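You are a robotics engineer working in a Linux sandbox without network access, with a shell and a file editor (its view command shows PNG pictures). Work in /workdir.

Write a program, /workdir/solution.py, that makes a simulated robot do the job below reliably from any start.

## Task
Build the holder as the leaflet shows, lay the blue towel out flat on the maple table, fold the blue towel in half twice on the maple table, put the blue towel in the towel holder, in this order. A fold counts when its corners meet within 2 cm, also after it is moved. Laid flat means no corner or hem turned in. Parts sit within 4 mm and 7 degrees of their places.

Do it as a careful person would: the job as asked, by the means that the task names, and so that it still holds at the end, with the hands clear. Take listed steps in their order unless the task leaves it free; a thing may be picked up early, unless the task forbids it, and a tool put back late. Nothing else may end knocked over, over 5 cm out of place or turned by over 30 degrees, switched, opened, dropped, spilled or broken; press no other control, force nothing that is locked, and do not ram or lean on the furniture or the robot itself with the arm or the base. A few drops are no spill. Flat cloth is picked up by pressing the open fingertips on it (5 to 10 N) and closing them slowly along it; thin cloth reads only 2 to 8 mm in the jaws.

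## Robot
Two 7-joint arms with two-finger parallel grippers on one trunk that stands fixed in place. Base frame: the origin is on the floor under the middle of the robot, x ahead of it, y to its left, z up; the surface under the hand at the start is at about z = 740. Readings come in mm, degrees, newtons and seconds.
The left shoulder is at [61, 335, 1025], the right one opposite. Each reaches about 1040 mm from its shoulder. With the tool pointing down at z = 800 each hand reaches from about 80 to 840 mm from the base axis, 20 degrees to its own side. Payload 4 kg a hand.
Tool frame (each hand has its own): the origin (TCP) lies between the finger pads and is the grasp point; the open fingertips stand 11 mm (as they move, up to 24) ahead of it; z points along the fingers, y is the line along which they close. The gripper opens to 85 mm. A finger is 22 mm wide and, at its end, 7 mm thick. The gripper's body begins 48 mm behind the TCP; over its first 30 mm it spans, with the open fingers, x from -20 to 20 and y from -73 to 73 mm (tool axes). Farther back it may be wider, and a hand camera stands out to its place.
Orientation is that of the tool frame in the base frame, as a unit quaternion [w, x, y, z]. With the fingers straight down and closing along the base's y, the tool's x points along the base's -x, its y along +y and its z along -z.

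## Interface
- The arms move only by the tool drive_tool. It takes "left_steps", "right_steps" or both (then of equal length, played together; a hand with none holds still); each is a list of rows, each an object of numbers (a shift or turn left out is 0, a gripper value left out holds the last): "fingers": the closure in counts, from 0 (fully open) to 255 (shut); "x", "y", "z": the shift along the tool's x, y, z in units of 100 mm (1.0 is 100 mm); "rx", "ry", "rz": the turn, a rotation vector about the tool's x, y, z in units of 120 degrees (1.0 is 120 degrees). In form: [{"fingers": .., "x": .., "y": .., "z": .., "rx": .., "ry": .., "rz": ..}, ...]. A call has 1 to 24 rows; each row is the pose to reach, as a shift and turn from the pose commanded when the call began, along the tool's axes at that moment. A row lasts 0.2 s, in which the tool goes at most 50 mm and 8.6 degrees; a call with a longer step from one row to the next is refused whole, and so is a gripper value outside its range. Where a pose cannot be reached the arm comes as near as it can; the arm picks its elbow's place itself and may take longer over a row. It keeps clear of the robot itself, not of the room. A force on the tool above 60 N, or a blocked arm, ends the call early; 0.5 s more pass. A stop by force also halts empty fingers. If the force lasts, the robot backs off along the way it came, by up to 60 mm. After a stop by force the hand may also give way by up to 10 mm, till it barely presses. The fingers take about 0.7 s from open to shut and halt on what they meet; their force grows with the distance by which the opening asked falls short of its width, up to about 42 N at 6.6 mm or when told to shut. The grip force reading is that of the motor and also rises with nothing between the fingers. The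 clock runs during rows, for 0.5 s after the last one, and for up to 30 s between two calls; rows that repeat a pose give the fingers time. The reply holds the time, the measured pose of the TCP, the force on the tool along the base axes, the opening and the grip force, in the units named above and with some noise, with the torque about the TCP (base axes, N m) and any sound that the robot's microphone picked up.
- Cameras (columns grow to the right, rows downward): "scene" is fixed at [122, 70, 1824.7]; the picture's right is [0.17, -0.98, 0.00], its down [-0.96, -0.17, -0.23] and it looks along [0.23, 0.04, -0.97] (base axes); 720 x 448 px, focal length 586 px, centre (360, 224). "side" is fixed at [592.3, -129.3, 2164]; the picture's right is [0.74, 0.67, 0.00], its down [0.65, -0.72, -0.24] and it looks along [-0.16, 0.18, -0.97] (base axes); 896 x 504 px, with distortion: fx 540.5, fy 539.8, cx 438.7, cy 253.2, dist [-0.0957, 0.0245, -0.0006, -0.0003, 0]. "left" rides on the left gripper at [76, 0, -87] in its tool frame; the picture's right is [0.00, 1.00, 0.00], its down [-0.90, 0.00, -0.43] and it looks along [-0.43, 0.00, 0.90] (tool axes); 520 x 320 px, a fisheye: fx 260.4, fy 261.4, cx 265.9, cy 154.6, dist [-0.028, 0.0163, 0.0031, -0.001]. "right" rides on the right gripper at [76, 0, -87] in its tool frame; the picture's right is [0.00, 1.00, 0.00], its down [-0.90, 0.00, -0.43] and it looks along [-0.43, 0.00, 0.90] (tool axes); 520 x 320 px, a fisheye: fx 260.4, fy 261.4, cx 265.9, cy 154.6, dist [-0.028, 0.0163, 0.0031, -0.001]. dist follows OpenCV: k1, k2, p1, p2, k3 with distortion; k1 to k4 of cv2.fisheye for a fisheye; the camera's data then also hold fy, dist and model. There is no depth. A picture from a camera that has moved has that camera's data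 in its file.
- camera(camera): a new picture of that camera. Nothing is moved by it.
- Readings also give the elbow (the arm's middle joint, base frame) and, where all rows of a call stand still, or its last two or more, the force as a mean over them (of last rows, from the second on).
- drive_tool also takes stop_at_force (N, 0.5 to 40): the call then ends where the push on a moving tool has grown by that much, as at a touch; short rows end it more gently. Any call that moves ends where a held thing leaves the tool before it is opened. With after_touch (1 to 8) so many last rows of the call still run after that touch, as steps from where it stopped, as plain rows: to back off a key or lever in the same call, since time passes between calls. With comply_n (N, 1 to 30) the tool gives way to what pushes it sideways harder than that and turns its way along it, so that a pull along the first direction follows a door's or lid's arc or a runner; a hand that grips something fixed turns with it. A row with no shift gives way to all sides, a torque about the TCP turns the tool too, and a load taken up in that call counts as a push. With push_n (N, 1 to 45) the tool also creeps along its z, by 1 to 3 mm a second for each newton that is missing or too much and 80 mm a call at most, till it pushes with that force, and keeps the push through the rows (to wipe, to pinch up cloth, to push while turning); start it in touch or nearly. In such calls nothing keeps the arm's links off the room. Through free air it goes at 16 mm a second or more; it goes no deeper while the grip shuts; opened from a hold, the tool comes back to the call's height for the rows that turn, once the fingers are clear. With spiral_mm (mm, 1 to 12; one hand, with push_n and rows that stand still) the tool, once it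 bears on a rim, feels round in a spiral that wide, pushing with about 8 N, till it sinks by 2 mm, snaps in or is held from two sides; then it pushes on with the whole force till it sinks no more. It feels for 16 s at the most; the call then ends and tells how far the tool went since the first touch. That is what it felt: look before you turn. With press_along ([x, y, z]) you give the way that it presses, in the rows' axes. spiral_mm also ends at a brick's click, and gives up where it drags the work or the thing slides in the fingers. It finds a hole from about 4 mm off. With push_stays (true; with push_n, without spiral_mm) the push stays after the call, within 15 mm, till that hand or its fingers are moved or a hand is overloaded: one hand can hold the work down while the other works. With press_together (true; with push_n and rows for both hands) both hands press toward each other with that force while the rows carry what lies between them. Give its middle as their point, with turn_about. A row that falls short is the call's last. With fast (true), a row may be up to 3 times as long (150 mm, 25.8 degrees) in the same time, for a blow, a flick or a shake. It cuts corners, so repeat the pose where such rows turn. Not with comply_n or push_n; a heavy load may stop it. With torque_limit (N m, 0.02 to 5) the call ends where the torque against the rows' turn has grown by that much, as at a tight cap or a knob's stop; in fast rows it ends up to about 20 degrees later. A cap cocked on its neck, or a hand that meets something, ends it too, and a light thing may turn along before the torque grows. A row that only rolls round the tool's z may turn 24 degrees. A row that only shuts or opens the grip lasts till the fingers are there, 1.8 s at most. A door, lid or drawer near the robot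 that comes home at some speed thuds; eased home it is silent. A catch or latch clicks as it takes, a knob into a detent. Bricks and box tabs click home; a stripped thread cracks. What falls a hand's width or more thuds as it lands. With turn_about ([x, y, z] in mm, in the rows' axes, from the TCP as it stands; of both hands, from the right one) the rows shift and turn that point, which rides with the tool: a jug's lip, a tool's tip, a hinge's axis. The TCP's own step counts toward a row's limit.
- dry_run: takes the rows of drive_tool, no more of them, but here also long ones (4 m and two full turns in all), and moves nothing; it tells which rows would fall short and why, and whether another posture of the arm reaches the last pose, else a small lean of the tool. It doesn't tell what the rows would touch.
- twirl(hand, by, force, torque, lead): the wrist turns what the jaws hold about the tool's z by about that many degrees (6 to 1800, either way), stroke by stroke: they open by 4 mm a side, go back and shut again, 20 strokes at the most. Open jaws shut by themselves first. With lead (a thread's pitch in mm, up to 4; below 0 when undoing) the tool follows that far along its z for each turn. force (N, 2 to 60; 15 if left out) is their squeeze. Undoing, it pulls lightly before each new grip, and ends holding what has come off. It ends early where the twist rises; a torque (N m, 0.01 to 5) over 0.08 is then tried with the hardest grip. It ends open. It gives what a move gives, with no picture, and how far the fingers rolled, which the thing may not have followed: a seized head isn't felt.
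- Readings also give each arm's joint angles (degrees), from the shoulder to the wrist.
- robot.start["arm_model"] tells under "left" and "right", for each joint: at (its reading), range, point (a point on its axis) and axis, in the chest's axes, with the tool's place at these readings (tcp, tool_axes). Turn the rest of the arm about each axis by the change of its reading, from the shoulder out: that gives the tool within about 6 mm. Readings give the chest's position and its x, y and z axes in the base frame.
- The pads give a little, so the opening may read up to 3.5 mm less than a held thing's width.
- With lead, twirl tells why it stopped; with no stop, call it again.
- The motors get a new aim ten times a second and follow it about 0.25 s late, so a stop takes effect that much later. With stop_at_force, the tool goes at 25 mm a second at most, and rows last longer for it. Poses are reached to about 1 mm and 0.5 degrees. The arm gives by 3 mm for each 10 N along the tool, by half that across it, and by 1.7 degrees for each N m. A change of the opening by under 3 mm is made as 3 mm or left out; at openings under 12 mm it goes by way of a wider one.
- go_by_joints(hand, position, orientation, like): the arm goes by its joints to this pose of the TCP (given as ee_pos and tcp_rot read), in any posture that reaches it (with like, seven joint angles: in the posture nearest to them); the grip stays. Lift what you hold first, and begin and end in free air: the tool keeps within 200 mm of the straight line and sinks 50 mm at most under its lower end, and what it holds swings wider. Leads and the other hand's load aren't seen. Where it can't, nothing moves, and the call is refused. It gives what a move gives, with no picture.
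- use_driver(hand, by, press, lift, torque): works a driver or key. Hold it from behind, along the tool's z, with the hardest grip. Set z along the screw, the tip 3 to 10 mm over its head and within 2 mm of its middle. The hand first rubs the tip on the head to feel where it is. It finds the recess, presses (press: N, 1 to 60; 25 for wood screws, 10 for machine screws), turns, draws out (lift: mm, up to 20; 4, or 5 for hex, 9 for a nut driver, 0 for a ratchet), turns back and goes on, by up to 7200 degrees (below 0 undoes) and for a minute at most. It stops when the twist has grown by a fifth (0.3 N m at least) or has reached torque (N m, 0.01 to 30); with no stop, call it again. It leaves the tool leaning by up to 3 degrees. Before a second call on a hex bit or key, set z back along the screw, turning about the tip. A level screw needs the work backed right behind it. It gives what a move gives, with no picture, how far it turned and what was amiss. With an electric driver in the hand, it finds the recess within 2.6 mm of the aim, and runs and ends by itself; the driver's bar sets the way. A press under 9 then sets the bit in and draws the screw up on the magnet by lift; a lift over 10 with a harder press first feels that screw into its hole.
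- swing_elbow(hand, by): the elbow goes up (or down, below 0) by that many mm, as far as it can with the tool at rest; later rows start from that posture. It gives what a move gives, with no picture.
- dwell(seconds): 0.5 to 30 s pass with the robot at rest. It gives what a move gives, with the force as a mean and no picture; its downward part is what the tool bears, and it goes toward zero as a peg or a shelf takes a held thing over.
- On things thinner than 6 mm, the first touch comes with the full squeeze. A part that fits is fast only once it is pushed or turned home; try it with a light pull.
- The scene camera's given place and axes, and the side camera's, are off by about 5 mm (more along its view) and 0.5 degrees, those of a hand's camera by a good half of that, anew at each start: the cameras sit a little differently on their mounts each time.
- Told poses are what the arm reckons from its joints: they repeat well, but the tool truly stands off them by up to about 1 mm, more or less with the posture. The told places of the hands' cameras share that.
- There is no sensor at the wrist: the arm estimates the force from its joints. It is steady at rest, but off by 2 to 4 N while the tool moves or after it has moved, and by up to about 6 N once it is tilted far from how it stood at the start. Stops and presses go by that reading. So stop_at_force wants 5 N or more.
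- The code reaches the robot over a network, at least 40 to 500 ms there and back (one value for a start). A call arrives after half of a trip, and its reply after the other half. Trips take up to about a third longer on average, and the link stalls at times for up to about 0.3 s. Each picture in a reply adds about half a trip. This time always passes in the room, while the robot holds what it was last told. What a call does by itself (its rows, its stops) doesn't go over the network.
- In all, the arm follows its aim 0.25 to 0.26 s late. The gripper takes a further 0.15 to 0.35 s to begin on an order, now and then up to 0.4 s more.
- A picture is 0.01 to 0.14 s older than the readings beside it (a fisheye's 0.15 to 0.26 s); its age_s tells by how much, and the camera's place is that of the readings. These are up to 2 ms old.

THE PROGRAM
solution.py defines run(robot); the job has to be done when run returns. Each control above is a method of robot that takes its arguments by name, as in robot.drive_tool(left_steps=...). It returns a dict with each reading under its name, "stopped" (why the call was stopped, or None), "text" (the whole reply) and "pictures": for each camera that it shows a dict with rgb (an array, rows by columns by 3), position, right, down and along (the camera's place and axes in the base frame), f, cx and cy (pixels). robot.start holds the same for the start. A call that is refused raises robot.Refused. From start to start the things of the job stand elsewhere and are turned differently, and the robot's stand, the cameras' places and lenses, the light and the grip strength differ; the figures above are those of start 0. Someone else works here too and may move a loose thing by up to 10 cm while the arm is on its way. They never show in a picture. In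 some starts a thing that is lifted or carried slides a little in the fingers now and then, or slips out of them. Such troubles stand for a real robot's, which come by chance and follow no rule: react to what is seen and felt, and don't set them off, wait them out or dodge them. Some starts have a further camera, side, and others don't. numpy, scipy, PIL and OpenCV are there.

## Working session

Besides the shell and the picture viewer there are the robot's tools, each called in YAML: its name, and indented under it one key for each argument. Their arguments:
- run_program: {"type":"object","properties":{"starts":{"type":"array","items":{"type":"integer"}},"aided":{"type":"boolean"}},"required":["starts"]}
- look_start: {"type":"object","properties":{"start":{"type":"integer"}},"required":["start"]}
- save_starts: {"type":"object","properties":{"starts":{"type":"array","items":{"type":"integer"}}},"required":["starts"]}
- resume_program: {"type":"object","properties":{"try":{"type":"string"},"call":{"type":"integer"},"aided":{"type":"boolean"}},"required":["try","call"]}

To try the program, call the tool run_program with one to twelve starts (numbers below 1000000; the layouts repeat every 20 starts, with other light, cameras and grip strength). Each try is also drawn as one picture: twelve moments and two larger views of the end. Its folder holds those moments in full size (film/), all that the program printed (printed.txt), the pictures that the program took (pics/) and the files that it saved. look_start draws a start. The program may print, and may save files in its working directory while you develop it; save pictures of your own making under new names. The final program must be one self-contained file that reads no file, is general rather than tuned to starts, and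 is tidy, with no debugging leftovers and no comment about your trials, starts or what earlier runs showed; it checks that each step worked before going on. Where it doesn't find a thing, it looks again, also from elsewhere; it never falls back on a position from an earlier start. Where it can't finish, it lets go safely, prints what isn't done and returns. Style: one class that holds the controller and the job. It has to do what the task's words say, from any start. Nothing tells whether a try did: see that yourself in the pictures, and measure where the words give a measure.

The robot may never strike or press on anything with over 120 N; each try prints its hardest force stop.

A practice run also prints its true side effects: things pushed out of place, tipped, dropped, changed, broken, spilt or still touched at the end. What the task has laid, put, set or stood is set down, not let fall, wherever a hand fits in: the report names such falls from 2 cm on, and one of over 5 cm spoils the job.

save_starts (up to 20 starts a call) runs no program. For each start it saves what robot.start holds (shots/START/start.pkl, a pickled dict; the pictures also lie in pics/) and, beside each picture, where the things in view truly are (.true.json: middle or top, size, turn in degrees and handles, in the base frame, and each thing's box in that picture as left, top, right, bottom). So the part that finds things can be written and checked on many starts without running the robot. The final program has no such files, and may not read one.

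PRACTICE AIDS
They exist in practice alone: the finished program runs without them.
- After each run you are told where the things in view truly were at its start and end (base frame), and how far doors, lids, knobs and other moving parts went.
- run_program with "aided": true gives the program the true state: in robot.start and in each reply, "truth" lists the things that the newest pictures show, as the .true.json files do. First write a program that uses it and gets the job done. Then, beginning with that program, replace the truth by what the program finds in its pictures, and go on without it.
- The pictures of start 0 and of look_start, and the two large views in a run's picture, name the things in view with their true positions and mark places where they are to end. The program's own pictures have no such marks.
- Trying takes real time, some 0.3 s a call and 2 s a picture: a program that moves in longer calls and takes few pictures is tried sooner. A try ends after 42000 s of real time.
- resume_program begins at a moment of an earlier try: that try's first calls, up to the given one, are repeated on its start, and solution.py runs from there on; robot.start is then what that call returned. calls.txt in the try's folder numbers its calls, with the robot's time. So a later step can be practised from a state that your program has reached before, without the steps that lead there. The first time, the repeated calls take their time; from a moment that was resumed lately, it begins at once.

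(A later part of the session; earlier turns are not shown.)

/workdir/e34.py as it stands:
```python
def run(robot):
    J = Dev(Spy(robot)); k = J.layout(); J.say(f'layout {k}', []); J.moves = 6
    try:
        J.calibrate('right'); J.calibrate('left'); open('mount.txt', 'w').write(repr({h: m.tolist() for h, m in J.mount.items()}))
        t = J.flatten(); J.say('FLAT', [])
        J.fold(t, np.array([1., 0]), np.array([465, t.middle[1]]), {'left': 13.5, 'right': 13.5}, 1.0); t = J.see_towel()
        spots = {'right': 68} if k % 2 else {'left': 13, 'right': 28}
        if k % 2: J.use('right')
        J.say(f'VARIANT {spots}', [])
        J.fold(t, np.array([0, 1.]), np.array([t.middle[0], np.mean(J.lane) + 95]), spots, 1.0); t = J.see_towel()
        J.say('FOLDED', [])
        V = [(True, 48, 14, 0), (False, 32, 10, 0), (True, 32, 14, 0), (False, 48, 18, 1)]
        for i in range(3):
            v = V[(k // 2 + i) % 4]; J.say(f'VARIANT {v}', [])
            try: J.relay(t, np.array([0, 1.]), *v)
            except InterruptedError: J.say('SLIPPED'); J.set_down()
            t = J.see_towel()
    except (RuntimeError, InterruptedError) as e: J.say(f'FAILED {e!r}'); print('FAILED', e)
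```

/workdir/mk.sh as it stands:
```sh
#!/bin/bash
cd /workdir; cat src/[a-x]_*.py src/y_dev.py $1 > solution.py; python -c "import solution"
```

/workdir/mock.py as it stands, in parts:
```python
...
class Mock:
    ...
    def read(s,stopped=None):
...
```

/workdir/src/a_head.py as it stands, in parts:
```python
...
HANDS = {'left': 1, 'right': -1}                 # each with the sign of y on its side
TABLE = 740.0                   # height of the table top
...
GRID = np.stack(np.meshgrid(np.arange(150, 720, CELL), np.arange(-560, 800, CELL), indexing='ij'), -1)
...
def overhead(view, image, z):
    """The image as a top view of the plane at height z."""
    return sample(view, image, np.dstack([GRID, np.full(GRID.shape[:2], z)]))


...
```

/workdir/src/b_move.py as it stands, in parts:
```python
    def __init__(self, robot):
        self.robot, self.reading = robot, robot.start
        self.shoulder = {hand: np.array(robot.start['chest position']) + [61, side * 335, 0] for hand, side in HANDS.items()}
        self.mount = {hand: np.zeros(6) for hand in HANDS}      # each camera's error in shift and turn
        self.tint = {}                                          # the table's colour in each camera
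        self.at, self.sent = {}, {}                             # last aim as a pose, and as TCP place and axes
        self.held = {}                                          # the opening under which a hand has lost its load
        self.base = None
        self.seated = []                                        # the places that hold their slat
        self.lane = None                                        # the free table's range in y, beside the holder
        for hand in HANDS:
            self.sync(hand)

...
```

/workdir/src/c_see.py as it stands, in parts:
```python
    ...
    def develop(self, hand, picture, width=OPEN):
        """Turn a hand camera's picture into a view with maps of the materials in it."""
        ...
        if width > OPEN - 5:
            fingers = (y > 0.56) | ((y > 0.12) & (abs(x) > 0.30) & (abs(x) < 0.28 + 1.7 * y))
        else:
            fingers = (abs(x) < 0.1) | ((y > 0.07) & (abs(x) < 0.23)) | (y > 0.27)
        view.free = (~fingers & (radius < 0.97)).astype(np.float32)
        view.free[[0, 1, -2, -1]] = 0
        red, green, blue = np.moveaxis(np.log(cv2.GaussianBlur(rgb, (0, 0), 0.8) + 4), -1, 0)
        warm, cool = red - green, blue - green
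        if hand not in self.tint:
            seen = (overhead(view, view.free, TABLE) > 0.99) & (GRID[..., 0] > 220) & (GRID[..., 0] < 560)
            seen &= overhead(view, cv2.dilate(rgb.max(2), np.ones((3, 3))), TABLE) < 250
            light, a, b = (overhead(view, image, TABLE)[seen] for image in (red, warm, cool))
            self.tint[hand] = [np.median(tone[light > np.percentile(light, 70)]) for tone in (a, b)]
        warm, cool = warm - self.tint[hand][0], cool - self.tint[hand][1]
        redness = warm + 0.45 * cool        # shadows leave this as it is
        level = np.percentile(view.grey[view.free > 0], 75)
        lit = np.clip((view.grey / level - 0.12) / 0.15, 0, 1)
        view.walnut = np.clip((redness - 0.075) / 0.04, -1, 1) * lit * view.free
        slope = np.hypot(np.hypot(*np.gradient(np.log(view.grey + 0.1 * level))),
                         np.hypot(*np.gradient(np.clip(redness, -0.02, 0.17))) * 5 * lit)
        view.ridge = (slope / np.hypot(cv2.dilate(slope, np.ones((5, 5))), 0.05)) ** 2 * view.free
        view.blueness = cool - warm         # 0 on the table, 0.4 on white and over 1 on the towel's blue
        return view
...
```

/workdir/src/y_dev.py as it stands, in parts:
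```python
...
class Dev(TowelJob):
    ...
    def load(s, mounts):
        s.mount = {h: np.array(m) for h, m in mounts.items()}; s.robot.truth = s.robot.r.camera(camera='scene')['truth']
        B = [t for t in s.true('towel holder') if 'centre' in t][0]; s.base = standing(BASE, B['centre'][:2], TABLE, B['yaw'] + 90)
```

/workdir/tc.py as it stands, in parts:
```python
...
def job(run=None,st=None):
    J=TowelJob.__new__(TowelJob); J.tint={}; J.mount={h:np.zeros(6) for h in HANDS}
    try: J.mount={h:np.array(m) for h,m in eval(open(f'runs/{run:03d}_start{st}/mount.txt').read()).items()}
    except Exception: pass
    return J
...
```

View /workdir/v/a.png

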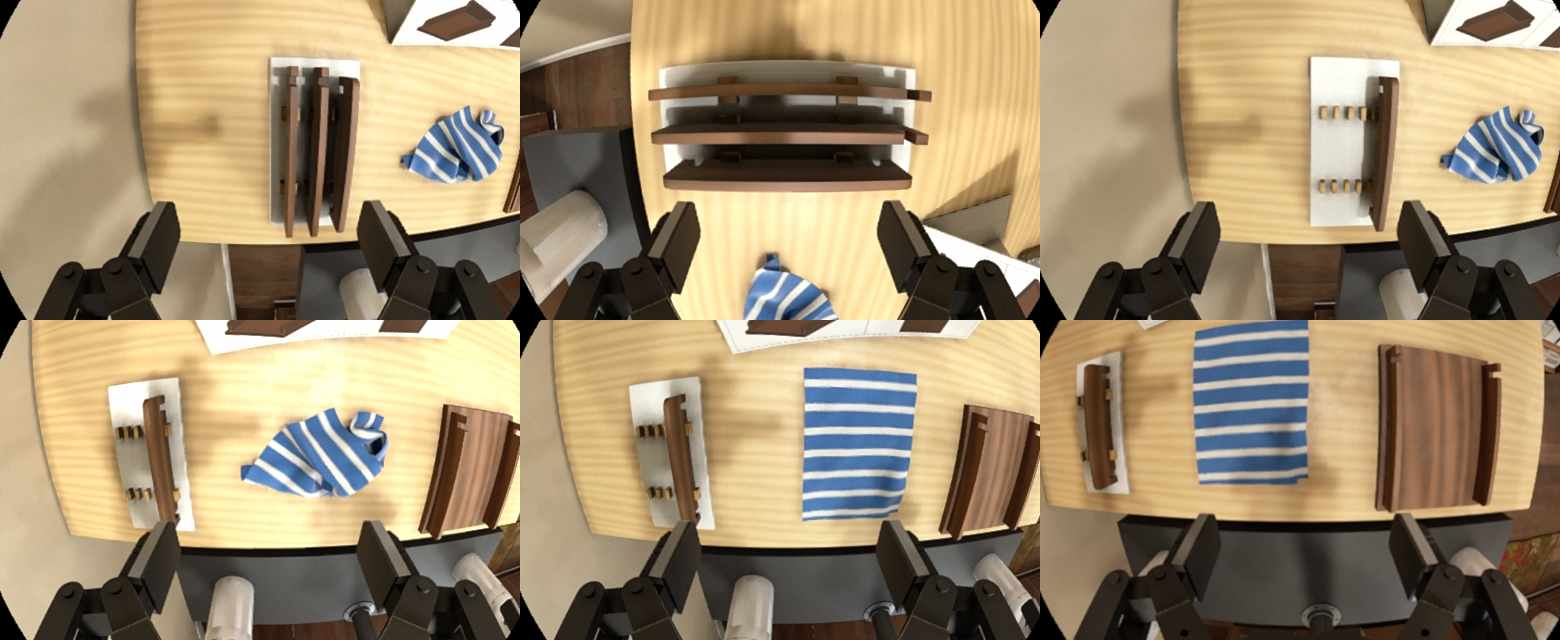

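```bash
cd /workdir; ls -d runs/04[2-7]* | tr '\n' ' '; cat > t18.py <<'E'
from tc import *
def maps(J,h,c):
    J.tint={h:[0,0]}; v=J.develop(h,c); rgb=c['rgb'].astype(np.float32)
    red,green,blue=np.moveaxis(np.log(cv2.GaussianBlur(rgb,(0,0),0.8)+4),-1,0)
    return v,rgb,red,green,blue
for d in sorted(glob.glob('runs/04[267]_start*')):
    out=[]
    run,st=d[5:8],d.split('start')[1]
    for h in HANDS:
        fs=[f for f in sorted(glob.glob(d+'/p*.pkl')) if h in f]
        if not fs: continue
        J=job(int(run),int(st)); res=[]
        for f in fs[:1]+[f for f in fs if 'seetowel' in f or 'findslat' in f][:2]:
            v,rgb,red,green,blue=maps(J,h,pickle.load(open(f,'rb')))
            seen=(overhead(v,v.free,TABLE)>0.99)&(GRID[...,0]>220)&(GRID[...,0]<560)
            R,G,B,M=(overhead(v,im,TABLE)[seen] for im in (red,green,blue,cv2.dilate(rgb.max(2),np.ones((3,3)))))
            br=(G>np.median(G)); ok=(G>np.percentile(G,80)-0.35)&(M<252)&(B-G<-0.15)
            res.append(f"({np.median((R-G)[br])*100:.0f},{np.median((B-G)[br])*100:.0f}|{np.median((R-G)[ok])*100:.0f},{np.median((B-G)[ok])*100:.0f} s{np.mean(M[br]>=252):.1f} n{ok.mean():.2f})")
        out.append(h[0]+' '+''.join(res))
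    print(d[5:],*out)
E
python t18.py
```

```text
runs/042_start100 runs/042_start101 runs/042_start102 runs/042_start103 runs/042_start104 runs/042_start105 runs/042_start106 runs/042_start107 runs/043_start104 runs/044_start104 runs/045_start104 runs/046_start108 runs/046_start109 runs/046_start110 runs/046_start111 runs/046_start112 runs/046_start113 runs/046_start114 runs/046_start115 runs/047_start116 runs/047_start117 runs/047_start118 runs/047_start119 runs/047_start120 runs/047_start121 runs/047_start122 runs/047_start123 runs/047_start124 runs/047_start125 runs/047_start126 runs/047_start127 042_start100 l (21,-43|22,-42 s0.0 n0.51)(21,-41|22,-42 s0.0 n0.61)(22,-42|23,-44 s0.0 n0.46) r (16,-44|17,-44 s0.0 n0.63)(17,-44|17,-45 s0.0 n0.58)(16,-43|17,-44 s0.0 n0.43)
042_start101 l (13,-35|18,-37 s0.6 n0.16)(17,-37|18,-38 s0.0 n0.59)(17,-37|19,-39 s0.0 n0.44) r (16,-37|17,-38 s0.0 n0.62)(16,-36|17,-37 s0.0 n0.56)(15,-35|16,-36 s0.0 n0.40)
042_start102 l (16,-37|16,-37 s0.0 n0.50)(17,-38|17,-38 s0.0 n0.57)(17,-38|18,-38 s0.0 n0.47) r (12,-35|12,-36 s0.0 n0.62)(12,-35|13,-36 s0.0 n0.52)(12,-35|13,-36 s0.0 n0.41)
042_start103 l (16,-38|16,-38 s0.0 n0.47)(16,-38|17,-38 s0.0 n0.56)(16,-38|17,-39 s0.0 n0.44) r (20,-39|20,-40 s0.0 n0.62)(20,-40|20,-40 s0.0 n0.53)(20,-38|20,-40 s0.0 n0.39)
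042_start104 l (18,-35|18,-35 s0.0 n0.51)(17,-35|18,-36 s0.0 n0.59)(18,-36|19,-38 s0.0 n0.42) r (8,-31|8,-31 s0.0 n0.62)(8,-31|9,-32 s0.0 n0.56)(7,-29|9,-31 s0.0 n0.37)
042_start105 l (19,-36|19,-36 s0.0 n0.49)(18,-34|20,-36 s0.2 n0.49)(19,-35|21,-37 s0.0 n0.41) r (18,-36|19,-37 s0.0 n0.62)(19,-36|19,-37 s0.0 n0.54)(18,-35|19,-36 s0.0 n0.35)
042_start106 l (19,-39|19,-39 s0.1 n0.47)(21,-38|21,-39 s0.1 n0.51)(20,-39|22,-40 s0.0 n0.43) r (22,-42|23,-43 s0.0 n0.61)(22,-42|23,-42 s0.0 n0.56)(22,-41|22,-42 s0.0 n0.42)
042_start107 l (13,-33|13,-33 s0.0 n0.50)(14,-33|14,-34 s0.0 n0.57)(14,-33|15,-35 s0.0 n0.47) r (17,-38|18,-39 s0.0 n0.64)(18,-39|19,-39 s0.0 n0.52)(18,-38|18,-39 s0.0 n0.41)
046_start108 l (21,-35|21,-35 s0.0 n0.49)(20,-35|21,-36 s0.0 n0.60)(20,-35|21,-36 s0.0 n0.59) r (18,-33|19,-34 s0.0 n0.58)(18,-33|20,-35 s0.0 n0.54)(17,-32|20,-35 s0.0 n0.35)
046_start109 l (14,-30|14,-30 s0.1 n0.45)(13,-29|14,-30 s0.0 n0.61)(13,-28|14,-30 s0.0 n0.61) r (14,-32|14,-32 s0.0 n0.61)(14,-32|15,-33 s0.0 n0.54)(13,-31|15,-33 s0.0 n0.40)
046_start110 l (13,-31|13,-31 s0.0 n0.49)(12,-29|13,-30 s0.0 n0.63)(12,-29|13,-30 s0.0 n0.63) r (15,-33|16,-33 s0.0 n0.61)(15,-32|16,-33 s0.0 n0.53)(14,-31|16,-33 s0.0 n0.36)
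046_start111 l (16,-36|16,-36 s0.0 n0.51)(15,-35|16,-36 s0.0 n0.60)(14,-34|18,-38 s0.6 n0.34) r (22,-41|23,-42 s0.0 n0.64)(23,-42|23,-42 s0.1 n0.60)(22,-41|23,-42 s0.0 n0.45)
046_start112 l (15,-32|15,-32 s0.0 n0.49) r (16,-33|16,-34 s0.0 n0.61)
046_start113 l (15,-34|15,-34 s0.0 n0.42)(14,-33|16,-35 s0.1 n0.55)(14,-32|16,-34 s0.0 n0.60) r (12,-32|13,-33 s0.0 n0.55)(13,-32|14,-33 s0.0 n0.55)(13,-31|14,-33 s0.0 n0.42)
046_start114 l (14,-33|14,-34 s0.0 n0.50)(16,-36|17,-37 s0.0 n0.60)(15,-35|17,-37 s0.0 n0.63) r (12,-32|13,-35 s0.2 n0.53)(12,-32|14,-35 s0.1 n0.52)(11,-29|13,-34 s0.0 n0.38)
046_start115 l (14,-34|14,-34 s0.0 n0.48)(13,-34|14,-35 s0.0 n0.58)(13,-33|14,-35 s0.0 n0.58) r (12,-33|13,-34 s0.0 n0.63)(11,-31|12,-34 s0.0 n0.53)(10,-30|12,-33 s0.0 n0.38)
047_start116 l (18,-35|18,-35 s0.0 n0.46)(17,-32|18,-33 s0.0 n0.59)(17,-31|18,-33 s0.0 n0.59) r (22,-37|22,-36 s0.0 n0.61)(22,-36|23,-37 s0.0 n0.52)(22,-35|24,-39 s0.0 n0.35)
047_start117 l (16,-32|16,-32 s0.0 n0.45)(15,-30|16,-31 s0.0 n0.54)(15,-30|16,-31 s0.0 n0.54) r (15,-31|15,-32 s0.0 n0.57)(15,-29|16,-31 s0.0 n0.51)
047_start118 l (6,-28|8,-31 s0.4 n0.31)(8,-30|9,-31 s0.0 n0.58)(8,-29|9,-30 s0.0 n0.55) r (14,-33|17,-38 s0.5 n0.37)(14,-33|17,-37 s0.2 n0.44)(12,-30|17,-36 s0.2 n0.29)
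047_start119 l (15,-37|15,-38 s0.0 n0.46)(14,-35|15,-37 s0.0 n0.60)(14,-35|15,-37 s0.0 n0.60) r (12,-35|12,-35 s0.0 n0.59)(12,-35|13,-35 s0.0 n0.58)(12,-34|13,-35 s0.0 n0.41)
047_start120 l (23,-40|23,-40 s0.0 n0.49)(22,-38|23,-38 s0.0 n0.56)(22,-38|23,-39 s0.0 n0.57) r (22,-42|22,-42 s0.0 n0.62)(22,-40|22,-41 s0.0 n0.60)(20,-39|22,-40 s0.0 n0.44)
047_start121 l (17,-36|17,-36 s0.0 n0.49)(16,-35|17,-36 s0.0 n0.61)(16,-34|17,-35 s0.0 n0.55) r (15,-34|15,-35 s0.0 n0.62)(15,-32|15,-34 s0.0 n0.53)(14,-32|15,-34 s0.0 n0.40)
047_start122 l (14,-30|14,-30 s0.0 n0.49)(14,-29|15,-31 s0.0 n0.61)(14,-29|15,-31 s0.0 n0.62) r (11,-29|11,-30 s0.1 n0.59)(11,-28|12,-30 s0.0 n0.59)(11,-27|12,-30 s0.0 n0.46)
047_start123 l (16,-36|16,-37 s0.0 n0.47)(15,-36|16,-37 s0.0 n0.61)(15,-35|16,-37 s0.0 n0.61) r (19,-36|21,-37 s0.8 n0.21)(19,-35|22,-38 s0.4 n0.33)(19,-34|20,-36 s0.1 n0.36)
047_start124 l (10,-26|10,-26 s0.0 n0.52)(8,-24|9,-25 s0.0 n0.62)(8,-23|9,-25 s0.0 n0.61) r (6,-23|7,-24 s0.0 n0.58)(6,-23|7,-24 s0.0 n0.52)(6,-22|7,-25 s0.0 n0.38)
047_start125 l (23,-35|23,-35 s0.0 n0.49)(22,-35|22,-36 s0.0 n0.58)(21,-35|22,-36 s0.0 n0.59) r (19,-36|19,-36 s0.0 n0.61)(19,-34|19,-36 s0.0 n0.54)(18,-33|19,-35 s0.0 n0.40)
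047_start126 l (14,-34|16,-35 s0.4 n0.27)(15,-34|16,-35 s0.0 n0.61)(15,-34|16,-36 s0.0 n0.62) r (17,-38|17,-39 s0.0 n0.62)(16,-37|17,-38 s0.0 n0.60)(15,-35|17,-37 s0.0 n0.45)
047_start127 l (1,-28|17,-31 s1.0 n0.02)(11,-28|14,-33 s0.5 n0.34)(10,-28|14,-34 s0.6 n0.31) r (16,-33|17,-34 s0.0 n0.63)(17,-33|17,-34 s0.0 n0.55)(17,-33|17,-34 s0.0 n0.55)
```

```bash
cd /workdir; python - <<'E'
s=open('src/c_see.py').read()
a=s.index("        if hand not in self.tint:"); b=s.index("        redness = warm")
s=s[:a]+"""        table = (overhead(view, view.free, TABLE) > 0.99) & (abs(GRID[..., 0] - 390) < 170)
        light, peak, *tones = (overhead(view, image, TABLE)[table]
                               for image in (green, cv2.dilate(rgb.max(2), np.ones((3, 3))), warm, cool))
        maple = (light > np.percentile(light, 80) - 0.35) & (peak < 252) & (tones[1] < -0.15)
        if maple.sum() > self.tint[hand][0]:
            self.tint[hand] = maple.sum(), *(np.median(tone[maple]) for tone in tones)
        warm, cool = warm - self.tint[hand][1], cool - self.tint[hand][2]
"""+s[b:]
open('src/c_see.py','w').write(s)
s=open('src/b_move.py').read()
s=s.replace("""        self.tint = {}                                          # the table's colour in each camera
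""","""        self.tint = dict.fromkeys(HANDS, (0, 0.16, -0.35))      # the most table each camera has seen, and its colour
""")
open('src/b_move.py','w').write(s)
s=open('tc.py').read()
s=s.replace("J.tint={};","J.tint=dict.fromkeys(HANDS,(0,0.16,-0.35));")
open('tc.py','w').write(s)
E
cat vt.py | head -30; cat > t19.py <<'E'
from tc import *
import time
for run,st in ((47,127),(47,123),(42,101)):
    J=job(run,st); last=None; t0=time.time(); fs=sorted(glob.glob(f'runs/{run:03d}_start{st}/p*.pkl'))
    for f in fs:
        h=f.split('_')[2]; c=pickle.load(open(f,'rb')); J.develop(h,c,c['reading'][h+'_grip_width'] if c['reading'] else 85)
        if J.tint!=last: print(st,f.split('/')[-1],{h[0]:(int(t[0]),round(t[1]*100),round(t[2]*100)) for h,t in J.tint.items()}); last=dict(J.tint)
    print((time.time()-t0)/len(fs))
E
python t19.py; ./mk.sh e34.py; V=1 python mock.py 2 | tail -5; cat /tmp/mock/say.txt | tail -40 | cut -c1-170
```

```text
import glob,pickle,sys,time,numpy as np,cv2
def build(*parts):
    ns={}; exec(''.join(open(f'/workdir/src/{p}.py').read() for p in parts),ns); return ns
def pics(run,start,pat): return [(f.split('_')[-2],pickle.load(open(f,'rb'))) for f in sorted(glob.glob(f'/workdir/runs/{run:03d}_start{start}/p*{pat}*.pkl'))]
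def pix(view,P):
    x,y,z=np.moveaxis((P-view.place)@view.axes,-1,0); r=np.hypot(x,y)+1e-9; a=np.arctan2(r,z); s=a*np.polyval([*view.dist[::-1],1],a*a)/r
    return np.stack([x*s,y*s],-1)*view.focal+view.centre
def draw(J,view,things,k=2):
    im=cv2.cvtColor(cv2.resize((255*(view.grey/255)**0.7).astype(np.uint8),None,fx=k,fy=k,interpolation=cv2.INTER_CUBIC),cv2.COLOR_GRAY2BGR)
    for t in things:
        P,N,f,w=J.edges(view,t,[o for o in things if o is not t],2.5)
        for p,e,ww in zip(pix(view,P),f,w): cv2.circle(im,tuple(((p+0.5)*k-0.5).round().astype(int)),1,(0,255,0) if abs(e)<0.6 and ww>0.1 else (0,255,255) if abs(e)<1.2 and ww>0.1 else (0,0,255),-1)
    return im
def grid(ims,cols,out='/workdir/v/a.png'):
    ims=list(ims)
    h=max(i.shape[0] for i in ims); w=max(i.shape[1] for i in ims); ims=[np.pad(i,((0,h-i.shape[0]),(0,w-i.shape[1]),(0,0))) for i in ims]
    while len(ims)%cols: ims.append(np.zeros_like(ims[0]))
    cv2.imwrite(out,np.vstack([np.hstack(ims[i:i+cols]) for i in range(0,len(ims),cols)]))
def col(m): return cv2.applyColorMap(np.clip(128+127*m,0,255).astype(np.uint8),cv2.COLORMAP_JET)
127 p001_right_findbase.pkl {'l': (0, 16, -35), 'r': (44112, 17, -34)}
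127 p007_left_findbase.pkl {'l': (570, 17, -31), 'r': (44112, 17, -34)}
127 p008_left_calibrate.pkl {'l': (3049, 14, -31), 'r': (44112, 17, -34)}
127 p009_left_calibrate.pkl {'l': (11041, 14, -33), 'r': (44112, 17, -34)}
127 p012_left_findslat.pkl {'l': (22952, 14, -33), 'r': (44112, 17, -34)}
127 p023_left_findslat.pkl {'l': (37096, 13, -31), 'r': (44112, 17, -34)}
127 p033_right_seetowel.pkl {'l': (37096, 13, -31), 'r': (51628, 17, -34)}
127 p035_right_seetowel.pkl {'l': (37096, 13, -31), 'r': (53188, 17, -34)}
127 p044_left_seetowel.pkl {'l': (47595, 14, -32), 'r': (53188, 17, -34)}
0.09432949490017362
123 p001_right_findbase.pkl {'l': (0, 16, -35), 'r': (14629, 21, -37)}
123 p002_right_findbase.pkl {'l': (0, 16, -35), 'r': (26941, 20, -37)}
123 p004_right_calibrate.pkl {'l': (0, 16, -35), 'r': (30807, 20, -36)}
123 p007_left_findbase.pkl {'l': (16253, 16, -37), 'r': (30807, 20, -36)}
123 p009_left_calibrate.pkl {'l': (31904, 16, -37), 'r': (30807, 20, -36)}
123 p012_left_findslat.pkl {'l': (41858, 16, -37), 'r': (30807, 20, -36)}
123 p018_left_findslat.pkl {'l': (42002, 16, -37), 'r': (30807, 20, -36)}
123 p023_left_findslat.pkl {'l': (42081, 17, -37), 'r': (30807, 20, -36)}
123 p028_left_seetowel.pkl {'l': (55165, 17, -37), 'r': (30807, 20, -36)}
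123 p029_right_seetowel.pkl {'l': (55165, 17, -37), 'r': (31320, 22, -38)}
123 p031_right_seetowel.pkl {'l': (55165, 17, -37), 'r': (34705, 20, -36)}
0.0955276633753921
101 p001_right_findbase.pkl {'l': (0, 16, -35), 'r': (42966, 17, -38)}
101 p007_left_findbase.pkl {'l': (5760, 18, -37), 'r': (42966, 17, -38)}
101 p008_left_calibrate.pkl {'l': (10301, 15, -35), 'r': (42966, 17, -38)}
101 p009_left_calibrate.pkl {'l': (28917, 16, -36), 'r': (42966, 17, -38)}
101 p012_left_seetowel.pkl {'l': (56348, 18, -38), 'r': (42966, 17, -38)}
101 p013_right_seetowel.pkl {'l': (56348, 18, -38), 'r': (54611, 17, -37)}
0.09510338306427002
101
pics
31
   MOCK lean left 2 [282. 318. 902.] 23

low #74 t129(5)  l: [453.2 348.5 751.8] F[0, 0, 0] w2.5 r: [361.4 348.5 751.8] F[0, 0, 0] w2.5
SEE p19 stray 2 sides [193. 133. 193. 132.] mid [400. 235.] | open 0.27 top 811 L 96 171 S 103 196 D 272 68 [[458,146,1],[402,233,1],[352,397,1],[470,241,1]] #82 t142(6) 
closed #88 t154(6)  l: [340. 560. 960.] F[0, 0, 0] w85.0 r: [400.4 318.  742. ] F[0, 0, 0] w2.5
pinched #89 t156(6)  l: [340. 560. 960.] F[0, 0, 0] w85.0 r: [400.4 318.  782. ] F[0, 0, 0] w2.5
layout 2 #0 t0(0) 
SEE p13 stray 2 sides [273. 390. 273. 391.] mid [390. 136.] | open 0.27 top 811 L 96 171 S 103 196 D 272 68 [[458,46,1],[402,133,1],[352,297,1],[470,141,1]] #28 t40(5) 
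FLAT #28 t40(5) 
closed #33 t50(5)  l: [396.1 317.4 742. ] F[0, 0, 0] w2.5 r: [383.8 -45.5 742. ] F[0, 0, 0] w2.5
pinched #34 t52(5)  l: [396.1 317.4 782. ] F[0, 0, 0] w2.5 r: [383.8 -45.5 782. ] F[0, 0, 0] w2.5
hung open 0.27 top 811 L 96 171 S 103 196 D 272 68 [[458,46,1],[402,133,1],[352,297,1],[470,141,1]] #35 t54(5) 
low #38 t61(5)  l: [465.  317.6 748. ] F[0, 0, 0] w2.5 r: [465.  -45.6 748. ] F[0, 0, 0] w2.5
SEE p15 stray 2 sides [273. 390. 273. 391.] mid [390. 136.] | open 0.27 top 811 L 96 171 S 103 196 D 272 68 [[458,46,1],[402,133,1],[352,297,1],[470,141,1]] #46 t73(5) 
VARIANT {'left': 13, 'right': 28} #46 t73(6) 
closed #51 t85(6)  l: [513.5 131.7 742. ] F[0, 0, 0] w2.5 r: [281.4 139.6 742. ] F[0, 0, 0] w2.5
pinched #52 t87(6)  l: [513.5 131.7 782. ] F[0, 0, 0] w2.5 r: [281.4 139.6 782. ] F[0, 0, 0] w2.5
hung open 0.27 top 811 L 96 171 S 103 196 D 272 68 [[458,46,1],[402,133,1],[352,297,1],[470,141,1]] #53 t89(6) 
low #56 t98(6)  l: [513.5 243.4 748.9] F[0, 0, 0] w2.5 r: [281.3 243.4 748.9] F[0, 0, 0] w2.5
SEE p17 stray 2 sides [273. 390. 273. 391.] mid [390. 136.] | open 0.27 top 811 L 96 171 S 103 196 D 272 68 [[458,46,1],[402,133,1],[352,297,1],[470,141,1]] #64 t110(6) 
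FOLDED #64 t110(6) 
VARIANT (False, 32, 10, 0) #64 t110(6) 
closed #70 t122(6)  l: [340. 560. 960.] F[0, 0, 0] w85.0 r: [396.5 320.9 742. ] F[0, 0, 0] w2.5
pinched #71 t124(6)  l: [340. 560. 960.] F[0, 0, 0] w85.0 r: [396.5 320.9 782. ] F[0, 0, 0] w2.5
hung open 0.27 top 811 L 96 171 S 103 196 D 272 68 [[458,46,1],[402,133,1],[352,297,1],[470,141,1]] #72 t127(6) 
laid open 0.27 top 811 L 96 171 S 103 196 D 272 68 [[458,46,1],[402,133,1],[352,297,1],[470,141,1]] #75 t136(6) 
w #75 t136(6)  r: [400.  233.4 750. ] F[0, 0, 0] w2.5
SEE p19 stray 2 sides [273. 389. 274. 391.] mid [390. 136.] | open 0.27 top 811 L 96 171 S 103 196 D 272 68 [[458,46,1],[402,133,1],[352,297,1],[470,141,1]] #84 t149(7) 
VARIANT (True, 32, 14, 0) #84 t149(7) 
closed #90 t162(7)  l: [340. 560. 960.] F[0, 0, 0] w85.0 r: [396.2 317.  742. ] F[0, 0, 0] w2.5
pinched #91 t163(7)  l: [340. 560. 960.] F[0, 0, 0] w85.0 r: [396.2 317.  782. ] F[0, 0, 0] w2.5
hung open 0.27 top 811 L 96 171 S 103 196 D 272 68 [[458,46,1],[402,133,1],[352,297,1],[470,141,1]] #92 t166(7) 
laid open 0.27 top 811 L 96 171 S 103 196 D 272 68 [[458,46,1],[402,133,1],[352,297,1],[470,141,1]] #95 t176(7) 
w #95 t176(7)  r: [400.  233.4 750. ] F[0, 0, 0] w2.5
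SEE p21 stray 2 sides [273. 389. 274. 391.] mid [390. 136.] | open 0.27 top 811 L 96 171 S 103 196 D 272 68 [[458,46,1],[402,133,1],[352,297,1],[470,141,1]] #104 t190(8) 
VARIANT (False, 48, 18, 1) #104 t190(8) 
closed #110 t201(8)  l: [340. 560. 960.] F[0, 0, 0] w85.0 r: [395.2 289.  742. ] F[0, 0, 0] w2.5
pinched #111 t203(8)  l: [340. 560. 960.] F[0, 0, 0] w85.0 r: [395.2 289.  782. ] F[0, 0, 0] w2.5
hung open 0.27 top 811 L 96 171 S 103 196 D 272 68 [[458,46,1],[402,133,1],[352,297,1],[470,141,1]] #112 t206(8) 
laid open 0.27 top 811 L 96 171 S 103 196 D 272 68 [[458,46,1],[402,133,1],[352,297,1],[470,141,1]] #115 t214(8) 
w #115 t214(8)  r: [400.  233.4 750. ] F[0, 0, 0] w2.5
SEE p23 stray 2 sides [273. 389. 274. 391.] mid [390. 136.] | open 0.27 top 811 L 96 171 S 103 196 D 272 68 [[458,46,1],[402,133,1],[352,297,1],[470,141,1]] #124 t227(8) 
```

run_program:
  starts: [128,129,130,131,132,133,134,135,136,137,138,139]
  aided: true

```text
start 128: the program ran to its end; ended at 477 s after 185 calls; force stops 0; side effects: none; picture: runs/048_start128/film.png
truly, at the start (base frame, mm): towel holder middle [383.0, -256.0, 749.0], turned -101.0 degrees; side slat middle [380.0, 455.0, 782.0], turned -90.0 degrees; side slat middle [380.0, 415.0, 782.0], turned -90.0 degrees; cross slat middle [380.0, 375.0, 786.0], turned -90.0 degrees; blue towel middle [382.0, 86.0, 761.0], its own corners [[458.0, -4.0, 741.0], [402.0, 83.0, 741.0], [352.0, 247.0, 741.0], [470.0, 91.0, 741.0]], 27% lying open; maple table top [585.0, 70.0, 740.0], turned -90.0 degrees; towel holder top [366.0, -253.0, 759.0], turned -101.0 degrees; slat board middle [380.0, 415.0, 754.0], turned -90.0 degrees; towel holder leaflet middle [722.0, 42.0, 873.0], turned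 -93.0 degrees; filter base middle [866.0, 498.0, 772.0], turned -78.0 degrees
truly, at the end (base frame, mm): towel holder middle [383.0, -256.0, 749.0], turned -101.0 degrees; side slat middle [380.0, 455.0, 782.0], turned -90.0 degrees; side slat middle [380.0, 415.0, 782.0], turned -90.0 degrees; cross slat middle [380.0, 375.0, 786.0], turned -90.0 degrees; blue towel middle [408.0, 113.0, 755.0], its own corners [[430.0, -18.0, 741.0], [367.0, 59.0, 741.0], [416.0, 54.0, 746.0], [474.0, 131.0, 741.0]], 23% lying open; maple table top [585.0, 70.0, 740.0], turned -90.0 degrees; towel holder top [366.0, -253.0, 759.0], turned -101.0 degrees; slat board middle [380.0, 415.0, 754.0], turned -90.0 degrees; towel holder leaflet middle [722.0, 42.0, 873.0], turned -93.0 degrees

start 129: the program ran to its end; ended at 310 s after 144 calls; force stops 0; side effects: none; picture: runs/048_start129/film.png
truly, at the start (base frame, mm): towel holder middle [401.0, -207.0, 749.0], turned -84.0 degrees; side slat middle [371.0, 500.0, 782.0], turned -91.0 degrees; side slat middle [371.0, 460.0, 782.0], turned -91.0 degrees; cross slat middle [370.0, 420.0, 786.0], turned -91.0 degrees; blue towel middle [382.0, 136.0, 761.0], its own corners [[458.0, 46.0, 741.0], [402.0, 133.0, 741.0], [352.0, 297.0, 741.0], [470.0, 141.0, 741.0]], 27% lying open; maple table top [585.0, 120.0, 740.0], turned -90.0 degrees; towel holder top [383.0, -209.0, 759.0], turned -84.0 degrees; slat board middle [371.0, 460.0, 754.0], turned -91.0 degrees; towel holder leaflet middle [711.0, 125.0, 873.0], turned -85.0 degrees
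truly, at the end (base frame, mm): towel holder middle [401.0, -207.0, 749.0], turned -84.0 degrees; side slat middle [371.0, 500.0, 782.0], turned -91.0 degrees; side slat middle [371.0, 460.0, 782.0], turned -91.0 degrees; cross slat middle [370.0, 420.0, 786.0], turned -91.0 degrees; blue towel middle [376.0, 156.0, 745.0], its own corners [[485.0, -15.0, 741.0], [246.0, -4.0, 741.0], [344.0, 310.0, 741.0], [471.0, 322.0, 746.0]], 74% lying open; maple table top [585.0, 120.0, 740.0], turned -90.0 degrees; towel holder top [383.0, -209.0, 759.0], turned -84.0 degrees; slat board middle [371.0, 460.0, 754.0], turned -91.0 degrees; towel holder leaflet middle [711.0, 125.0, 873.0], turned -85.0 degrees
FAILED the towel did not come to lie flat

start 130: the program ran to its end; ended at 371 s after 185 calls; force stops 0; side effects: none; picture: runs/048_start130/film.png
truly, at the start (base frame, mm): towel holder middle [401.0, -218.0, 749.0], turned -89.0 degrees; side slat middle [363.0, 509.0, 782.0], turned -81.0 degrees; side slat middle [369.0, 470.0, 782.0], turned -81.0 degrees; cross slat middle [375.0, 430.0, 786.0], turned -81.0 degrees; blue towel middle [382.0, 136.0, 761.0], its own corners [[458.0, 46.0, 741.0], [402.0, 133.0, 741.0], [352.0, 297.0, 741.0], [470.0, 141.0, 741.0]], 27% lying open; maple table top [585.0, 120.0, 740.0], turned -90.0 degrees; towel holder top [383.0, -219.0, 759.0], turned -89.0 degrees; slat board middle [369.0, 470.0, 754.0], turned -81.0 degrees; towel holder leaflet middle [690.0, 129.0, 873.0], turned -98.0 degrees; filter base middle [884.0, 574.0, 772.0], turned -90.0 degrees
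truly, at the end (base frame, mm): towel holder middle [401.0, -218.0, 749.0], turned -89.0 degrees; side slat middle [363.0, 509.0, 782.0], turned -81.0 degrees; side slat middle [369.0, 470.0, 782.0], turned -81.0 degrees; cross slat middle [375.0, 430.0, 786.0], turned -81.0 degrees; blue towel middle [417.0, 167.0, 755.0], its own corners [[430.0, 34.0, 741.0], [338.0, 190.0, 753.0], [343.0, 173.0, 743.0], [447.0, 139.0, 741.0]], 21% lying open; maple table top [585.0, 120.0, 740.0], turned -90.0 degrees; towel holder top [383.0, -219.0, 759.0], turned -89.0 degrees; towel holder leaflet middle [690.0, 129.0, 873.0], turned -98.0 degrees; slat board middle [369.0, 470.0, 754.0], turned -81.0 degrees

start 131: the program ran to its end; ended at 373 s after 197 calls; force stops 0; side effects: none; picture: runs/048_start131/film.png
truly, at the start (base frame, mm): towel holder middle [361.0, -219.0, 749.0], turned -86.0 degrees; side slat middle [405.0, 509.0, 782.0], turned -90.0 degrees; side slat middle [405.0, 469.0, 782.0], turned -90.0 degrees; cross slat middle [405.0, 429.0, 786.0], turned -90.0 degrees; blue towel middle [382.0, 136.0, 761.0], its own corners [[458.0, 46.0, 741.0], [402.0, 133.0, 741.0], [352.0, 297.0, 741.0], [470.0, 141.0, 741.0]], 27% lying open; maple table top [585.0, 120.0, 740.0], turned -90.0 degrees; towel holder top [343.0, -220.0, 759.0], turned -86.0 degrees; slat board middle [405.0, 469.0, 754.0], turned -90.0 degrees; towel holder leaflet middle [697.0, 118.0, 873.0], turned -98.0 degrees
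truly, at the end (base frame, mm): towel holder middle [361.0, -219.0, 749.0], turned -86.0 degrees; side slat middle [405.0, 509.0, 782.0], turned -90.0 degrees; side slat middle [405.0, 469.0, 782.0], turned -90.0 degrees; cross slat middle [405.0, 429.0, 786.0], turned -90.0 degrees; blue towel middle [392.0, 133.0, 755.0], its own corners [[402.0, 47.0, 741.0], [351.0, 214.0, 741.0], [358.0, 66.0, 742.0], [450.0, 82.0, 741.0]], 25% lying open; maple table top [585.0, 120.0, 740.0], turned -90.0 degrees; towel holder top [343.0, -220.0, 759.0], turned -86.0 degrees; towel holder leaflet middle [697.0, 118.0, 873.0], turned -98.0 degrees; slat board middle [405.0, 469.0, 754.0], turned -90.0 degrees

start 132: the program ran to its end; ended at 400 s after 188 calls; force stops 0; side effects: none; picture: runs/048_start132/film.png
truly, at the start (base frame, mm): towel holder middle [376.0, -229.0, 749.0], turned -81.0 degrees; side slat middle [381.0, 508.0, 782.0], turned -91.0 degrees; side slat middle [380.0, 468.0, 782.0], turned -91.0 degrees; cross slat middle [380.0, 428.0, 786.0], turned -91.0 degrees; blue towel middle [382.0, 136.0, 761.0], its own corners [[458.0, 46.0, 741.0], [402.0, 133.0, 741.0], [352.0, 297.0, 741.0], [470.0, 141.0, 741.0]], 27% lying open; maple table top [585.0, 120.0, 740.0], turned -90.0 degrees; towel holder top [358.0, -232.0, 759.0], turned -81.0 degrees; slat board middle [380.0, 468.0, 754.0], turned -91.0 degrees; towel holder leaflet middle [707.0, 120.0, 873.0], turned -88.0 degrees; filter base middle [884.0, 554.0, 772.0], turned -85.0 degrees
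truly, at the end (base frame, mm): towel holder middle [376.0, -229.0, 749.0], turned -81.0 degrees; side slat middle [381.0, 508.0, 782.0], turned -91.0 degrees; side slat middle [380.0, 468.0, 782.0], turned -91.0 degrees; cross slat middle [380.0, 428.0, 786.0], turned -91.0 degrees; blue towel middle [392.0, 162.0, 754.0], its own corners [[456.0, 40.0, 756.0], [334.0, 104.0, 746.0], [365.0, 105.0, 741.0], [470.0, 82.0, 751.0]], 29% lying open; maple table top [585.0, 120.0, 740.0], turned -90.0 degrees; towel holder top [358.0, -232.0, 759.0], turned -81.0 degrees; towel holder leaflet middle [707.0, 120.0, 873.0], turned -88.0 degrees; slat board middle [380.0, 468.0, 754.0], turned -91.0 degrees

start 133: the program ran to its end; ended at 448 s after 189 calls; force stops 0; side effects: none; picture: runs/048_start133/film.png
truly, at the start (base frame, mm): towel holder middle [407.0, -124.0, 749.0], turned -103.0 degrees; side slat middle [367.0, 609.0, 782.0], turned -94.0 degrees; side slat middle [364.0, 569.0, 782.0], turned -94.0 degrees; cross slat middle [361.0, 529.0, 786.0], turned -94.0 degrees; blue towel middle [382.0, 236.0, 761.0], its own corners [[458.0, 146.0, 741.0], [402.0, 233.0, 741.0], [352.0, 397.0, 741.0], [470.0, 241.0, 741.0]], 27% lying open; maple table top [585.0, 220.0, 740.0], turned -90.0 degrees; towel holder top [389.0, -120.0, 759.0], turned -103.0 degrees; slat board middle [364.0, 569.0, 754.0], turned -94.0 degrees; towel holder leaflet middle [692.0, 206.0, 873.0], turned -90.0 degrees; filter base middle [879.0, 642.0, 772.0], turned -87.0 degrees
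truly, at the end (base frame, mm): towel holder middle [407.0, -124.0, 749.0], turned -103.0 degrees; side slat middle [367.0, 609.0, 782.0], turned -94.0 degrees; side slat middle [364.0, 569.0, 782.0], turned -94.0 degrees; cross slat middle [361.0, 529.0, 786.0], turned -94.0 degrees; blue towel middle [398.0, 242.0, 753.0], its own corners [[377.0, 115.0, 741.0], [318.0, 256.0, 741.0], [343.0, 196.0, 741.0], [457.0, 194.0, 747.0]], 29% lying open; maple table top [585.0, 220.0, 740.0], turned -90.0 degrees; towel holder top [389.0, -120.0, 759.0], turned -103.0 degrees; towel holder leaflet middle [692.0, 206.0, 873.0], turned -90.0 degrees; slat board middle [364.0, 569.0, 754.0], turned -94.0 degrees

start 134: the program ran to its end; ended at 404 s after 181 calls; force stops 0; side effects: none; picture: runs/048_start134/film.png
truly, at the start (base frame, mm): towel holder middle [355.0, -202.0, 749.0], turned -91.0 degrees; side slat middle [362.0, 506.0, 782.0], turned -94.0 degrees; side slat middle [359.0, 466.0, 782.0], turned -94.0 degrees; cross slat middle [356.0, 426.0, 786.0], turned -94.0 degrees; blue towel middle [382.0, 136.0, 761.0], its own corners [[458.0, 46.0, 741.0], [402.0, 133.0, 741.0], [352.0, 297.0, 741.0], [470.0, 141.0, 741.0]], 27% lying open; maple table top [585.0, 120.0, 740.0], turned -90.0 degrees; towel holder top [337.0, -202.0, 759.0], turned -91.0 degrees; slat board middle [359.0, 466.0, 754.0], turned -94.0 degrees; towel holder leaflet middle [688.0, 108.0, 873.0], turned -99.0 degrees
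truly, at the end (base frame, mm): towel holder middle [355.0, -202.0, 749.0], turned -91.0 degrees; side slat middle [362.0, 506.0, 782.0], turned -94.0 degrees; side slat middle [359.0, 466.0, 782.0], turned -94.0 degrees; cross slat middle [356.0, 426.0, 786.0], turned -94.0 degrees; blue towel middle [411.0, 150.0, 755.0], its own corners [[437.0, 8.0, 741.0], [372.0, 136.0, 746.0], [363.0, 77.0, 741.0], [466.0, 184.0, 741.0]], 27% lying open; maple table top [585.0, 120.0, 740.0], turned -90.0 degrees; towel holder top [337.0, -202.0, 759.0], turned -91.0 degrees; towel holder leaflet middle [688.0, 108.0, 873.0], turned -99.0 degrees; slat board middle [359.0, 466.0, 754.0], turned -94.0 degrees

start 135: the program ran to its end; ended at 378 s after 190 calls; force stops 0; side effects: none; picture: runs/048_start135/film.png
truly, at the start (base frame, mm): towel holder middle [367.0, -257.0, 749.0], turned -93.0 degrees; side slat middle [417.0, 450.0, 782.0], turned -102.0 degrees; side slat middle [409.0, 411.0, 782.0], turned -102.0 degrees; cross slat middle [401.0, 372.0, 786.0], turned -102.0 degrees; blue towel middle [382.0, 86.0, 761.0], its own corners [[458.0, -4.0, 741.0], [402.0, 83.0, 741.0], [352.0, 247.0, 741.0], [470.0, 91.0, 741.0]], 27% lying open; maple table top [585.0, 70.0, 740.0], turned -90.0 degrees; towel holder top [349.0, -256.0, 759.0], turned -93.0 degrees; towel holder leaflet middle [714.0, 57.0, 873.0], turned -87.0 degrees; slat board middle [409.0, 411.0, 754.0], turned -102.0 degrees
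truly, at the end (base frame, mm): towel holder middle [367.0, -257.0, 749.0], turned -93.0 degrees; side slat middle [417.0, 450.0, 782.0], turned -102.0 degrees; side slat middle [409.0, 411.0, 782.0], turned -102.0 degrees; cross slat middle [401.0, 372.0, 786.0], turned -102.0 degrees; blue towel middle [402.0, 104.0, 752.0], its own corners [[384.0, -40.0, 741.0], [366.0, 80.0, 746.0], [338.0, 38.0, 741.0], [453.0, 104.0, 741.0]], 26% lying open; maple table top [585.0, 70.0, 740.0], turned -90.0 degrees; towel holder top [349.0, -256.0, 759.0], turned -93.0 degrees; towel holder leaflet middle [714.0, 57.0, 873.0], turned -87.0 degrees; slat board middle [409.0, 411.0, 754.0], turned -102.0 degrees

start 136: the program ran to its end; ended at 423 s after 181 calls; force stops 0; side effects: none; picture: runs/048_start136/film.png
truly, at the start (base frame, mm): towel holder middle [393.0, -196.0, 749.0], turned -99.0 degrees; side slat middle [383.0, 506.0, 782.0], turned -89.0 degrees; side slat middle [384.0, 466.0, 782.0], turned -89.0 degrees; cross slat middle [385.0, 426.0, 786.0], turned -89.0 degrees; blue towel middle [382.0, 136.0, 761.0], its own corners [[458.0, 46.0, 741.0], [402.0, 133.0, 741.0], [352.0, 297.0, 741.0], [470.0, 141.0, 741.0]], 27% lying open; maple table top [585.0, 120.0, 740.0], turned -90.0 degrees; towel holder top [375.0, -194.0, 759.0], turned -99.0 degrees; slat board middle [384.0, 466.0, 754.0], turned -89.0 degrees; towel holder leaflet middle [693.0, 110.0, 873.0], turned -94.0 degrees
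truly, at the end (base frame, mm): towel holder middle [393.0, -196.0, 749.0], turned -99.0 degrees; side slat middle [383.0, 506.0, 782.0], turned -89.0 degrees; side slat middle [384.0, 466.0, 782.0], turned -89.0 degrees; cross slat middle [385.0, 426.0, 786.0], turned -89.0 degrees; blue towel middle [407.0, 167.0, 749.0], its own corners [[417.0, 73.0, 741.0], [377.0, 94.0, 744.0], [300.0, 102.0, 741.0], [393.0, 75.0, 743.0]], 29% lying open; maple table top [585.0, 120.0, 740.0], turned -90.0 degrees; towel holder top [375.0, -194.0, 759.0], turned -99.0 degrees; towel holder leaflet middle [693.0, 110.0, 873.0], turned -94.0 degrees; slat board middle [384.0, 466.0, 754.0], turned -89.0 degrees

start 137: the program ran to its end; ended at 394 s after 189 calls; force stops 0; side effects: none; picture: runs/048_start137/film.png
truly, at the start (base frame, mm): towel holder middle [375.0, -128.0, 749.0], turned -90.0 degrees; side slat middle [372.0, 607.0, 782.0], turned -89.0 degrees; side slat middle [372.0, 567.0, 782.0], turned -89.0 degrees; cross slat middle [373.0, 527.0, 786.0], turned -89.0 degrees; blue towel middle [382.0, 236.0, 761.0], its own corners [[458.0, 146.0, 741.0], [402.0, 233.0, 741.0], [352.0, 397.0, 741.0], [470.0, 241.0, 741.0]], 27% lying open; maple table top [585.0, 220.0, 740.0], turned -90.0 degrees; towel holder top [357.0, -128.0, 759.0], turned -90.0 degrees; slat board middle [372.0, 567.0, 754.0], turned -89.0 degrees; towel holder leaflet middle [686.0, 215.0, 873.0], turned -86.0 degrees
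truly, at the end (base frame, mm): towel holder middle [375.0, -128.0, 749.0], turned -90.0 degrees; side slat middle [372.0, 607.0, 782.0], turned -89.0 degrees; side slat middle [372.0, 567.0, 782.0], turned -89.0 degrees; cross slat middle [373.0, 527.0, 786.0], turned -89.0 degrees; blue towel middle [404.0, 220.0, 755.0], its own corners [[434.0, 114.0, 741.0], [344.0, 208.0, 743.0], [380.0, 248.0, 741.0], [405.0, 240.0, 742.0]], 23% lying open; maple table top [585.0, 220.0, 740.0], turned -90.0 degrees; towel holder top [357.0, -128.0, 759.0], turned -90.0 degrees; towel holder leaflet middle [686.0, 215.0, 873.0], turned -86.0 degrees; slat board middle [372.0, 567.0, 754.0], turned -89.0 degrees

start 138: the program crashed; ended at 118 s after 55 calls; force stops 0; side effects: none; picture: runs/048_start138/film.png
truly, at the start (base frame, mm): towel holder middle [354.0, -227.0, 749.0], turned -94.0 degrees; side slat middle [403.0, 502.0, 782.0], turned -100.0 degrees; side slat middle [396.0, 462.0, 782.0], turned -100.0 degrees; cross slat middle [389.0, 423.0, 786.0], turned -100.0 degrees; blue towel middle [382.0, 136.0, 761.0], its own corners [[458.0, 46.0, 741.0], [402.0, 133.0, 741.0], [352.0, 297.0, 741.0], [470.0, 141.0, 741.0]], 27% lying open; maple table top [585.0, 120.0, 740.0], turned -90.0 degrees; towel holder top [336.0, -226.0, 759.0], turned -94.0 degrees; slat board middle [396.0, 462.0, 754.0], turned -100.0 degrees; towel holder leaflet middle [701.0, 141.0, 873.0], turned -87.0 degrees
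truly, at the end (base frame, mm): towel holder middle [354.0, -227.0, 749.0], turned -94.0 degrees; side slat middle [403.0, 502.0, 782.0], turned -100.0 degrees; side slat middle [396.0, 462.0, 782.0], turned -100.0 degrees; cross slat middle [389.0, 423.0, 786.0], turned -100.0 degrees; blue towel middle [388.0, 143.0, 745.0], its own corners [[504.0, -62.0, 741.0], [353.0, -10.0, 741.0], [289.0, 313.0, 741.0], [518.0, 329.0, 741.0]], 78% lying open; maple table top [585.0, 120.0, 740.0], turned -90.0 degrees; towel holder top [336.0, -226.0, 759.0], turned -94.0 degrees; slat board middle [396.0, 462.0, 754.0], turned -100.0 degrees; towel holder leaflet middle [701.0, 141.0, 873.0], turned -87.0 degrees
Traceback (most recent call last):
  File "solution.py", line 1232, in run
    t = J.flatten(); J.say('FLAT', [])
  File "solution.py", line 1117, in flatten
    towel = self.see_towel()
  File "solution.py", line 975, in see_towel
    self.travel({hand: self.at[hand] + pose([0, side * apart, max(0, CLEAR - self.at[hand][2])], 0)
    ~~~~~~~~~~~^^^^^^^^^^^^^^^^^^^^^^^^^^^^^^^^^^^^^^^^^^^^^^^^^^^^^^^^^^^^^^^^^^^^^^^^^^^^^^^^^^^^
  File "solution.py", line 502, in travel
    self.untangle(hand)
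    ~~~~~~~~~~~~~^^^^^^
  File "solution.py", line 488, in untangle
    self.reading = self.robot.go_by_joints(
                   ~~~~~~~~~~~~~~~~~~~~~~~^
  File "solution.py", line 1187, in f
    r = getattr(s.r, name)(**k); s.calls += 1
Refused: it found no way there; nothing moved

start 139: the program ran to its end; ended at 388 s after 189 calls; force stops 0; side effects: none; picture: runs/048_start139/film.png
truly, at the start (base frame, mm): towel holder middle [386.0, -159.0, 749.0], turned -91.0 degrees; side slat middle [380.0, 559.0, 782.0], turned -82.0 degrees; side slat middle [385.0, 520.0, 782.0], turned -82.0 degrees; cross slat middle [391.0, 480.0, 786.0], turned -82.0 degrees; blue towel middle [382.0, 186.0, 761.0], its own corners [[458.0, 96.0, 741.0], [402.0, 183.0, 741.0], [352.0, 347.0, 741.0], [470.0, 191.0, 741.0]], 27% lying open; maple table top [585.0, 170.0, 740.0], turned -90.0 degrees; towel holder top [368.0, -158.0, 759.0], turned -91.0 degrees; slat board middle [385.0, 520.0, 754.0], turned -82.0 degrees; towel holder leaflet middle [693.0, 176.0, 873.0], turned -95.0 degrees
truly, at the end (base frame, mm): towel holder middle [386.0, -159.0, 749.0], turned -91.0 degrees; side slat middle [380.0, 559.0, 782.0], turned -82.0 degrees; side slat middle [385.0, 520.0, 782.0], turned -82.0 degrees; cross slat middle [391.0, 480.0, 786.0], turned -82.0 degrees; blue towel middle [415.0, 213.0, 755.0], its own corners [[367.0, 95.0, 741.0], [366.0, 193.0, 758.0], [321.0, 169.0, 747.0], [433.0, 240.0, 742.0]], 23% lying open; maple table top [585.0, 170.0, 740.0], turned -90.0 degrees; towel holder top [368.0, -158.0, 759.0], turned -91.0 degrees; towel holder leaflet middle [693.0, 176.0, 873.0], turned -95.0 degrees; slat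 board middle [385.0, 520.0, 754.0], turned -82.0 degrees
```

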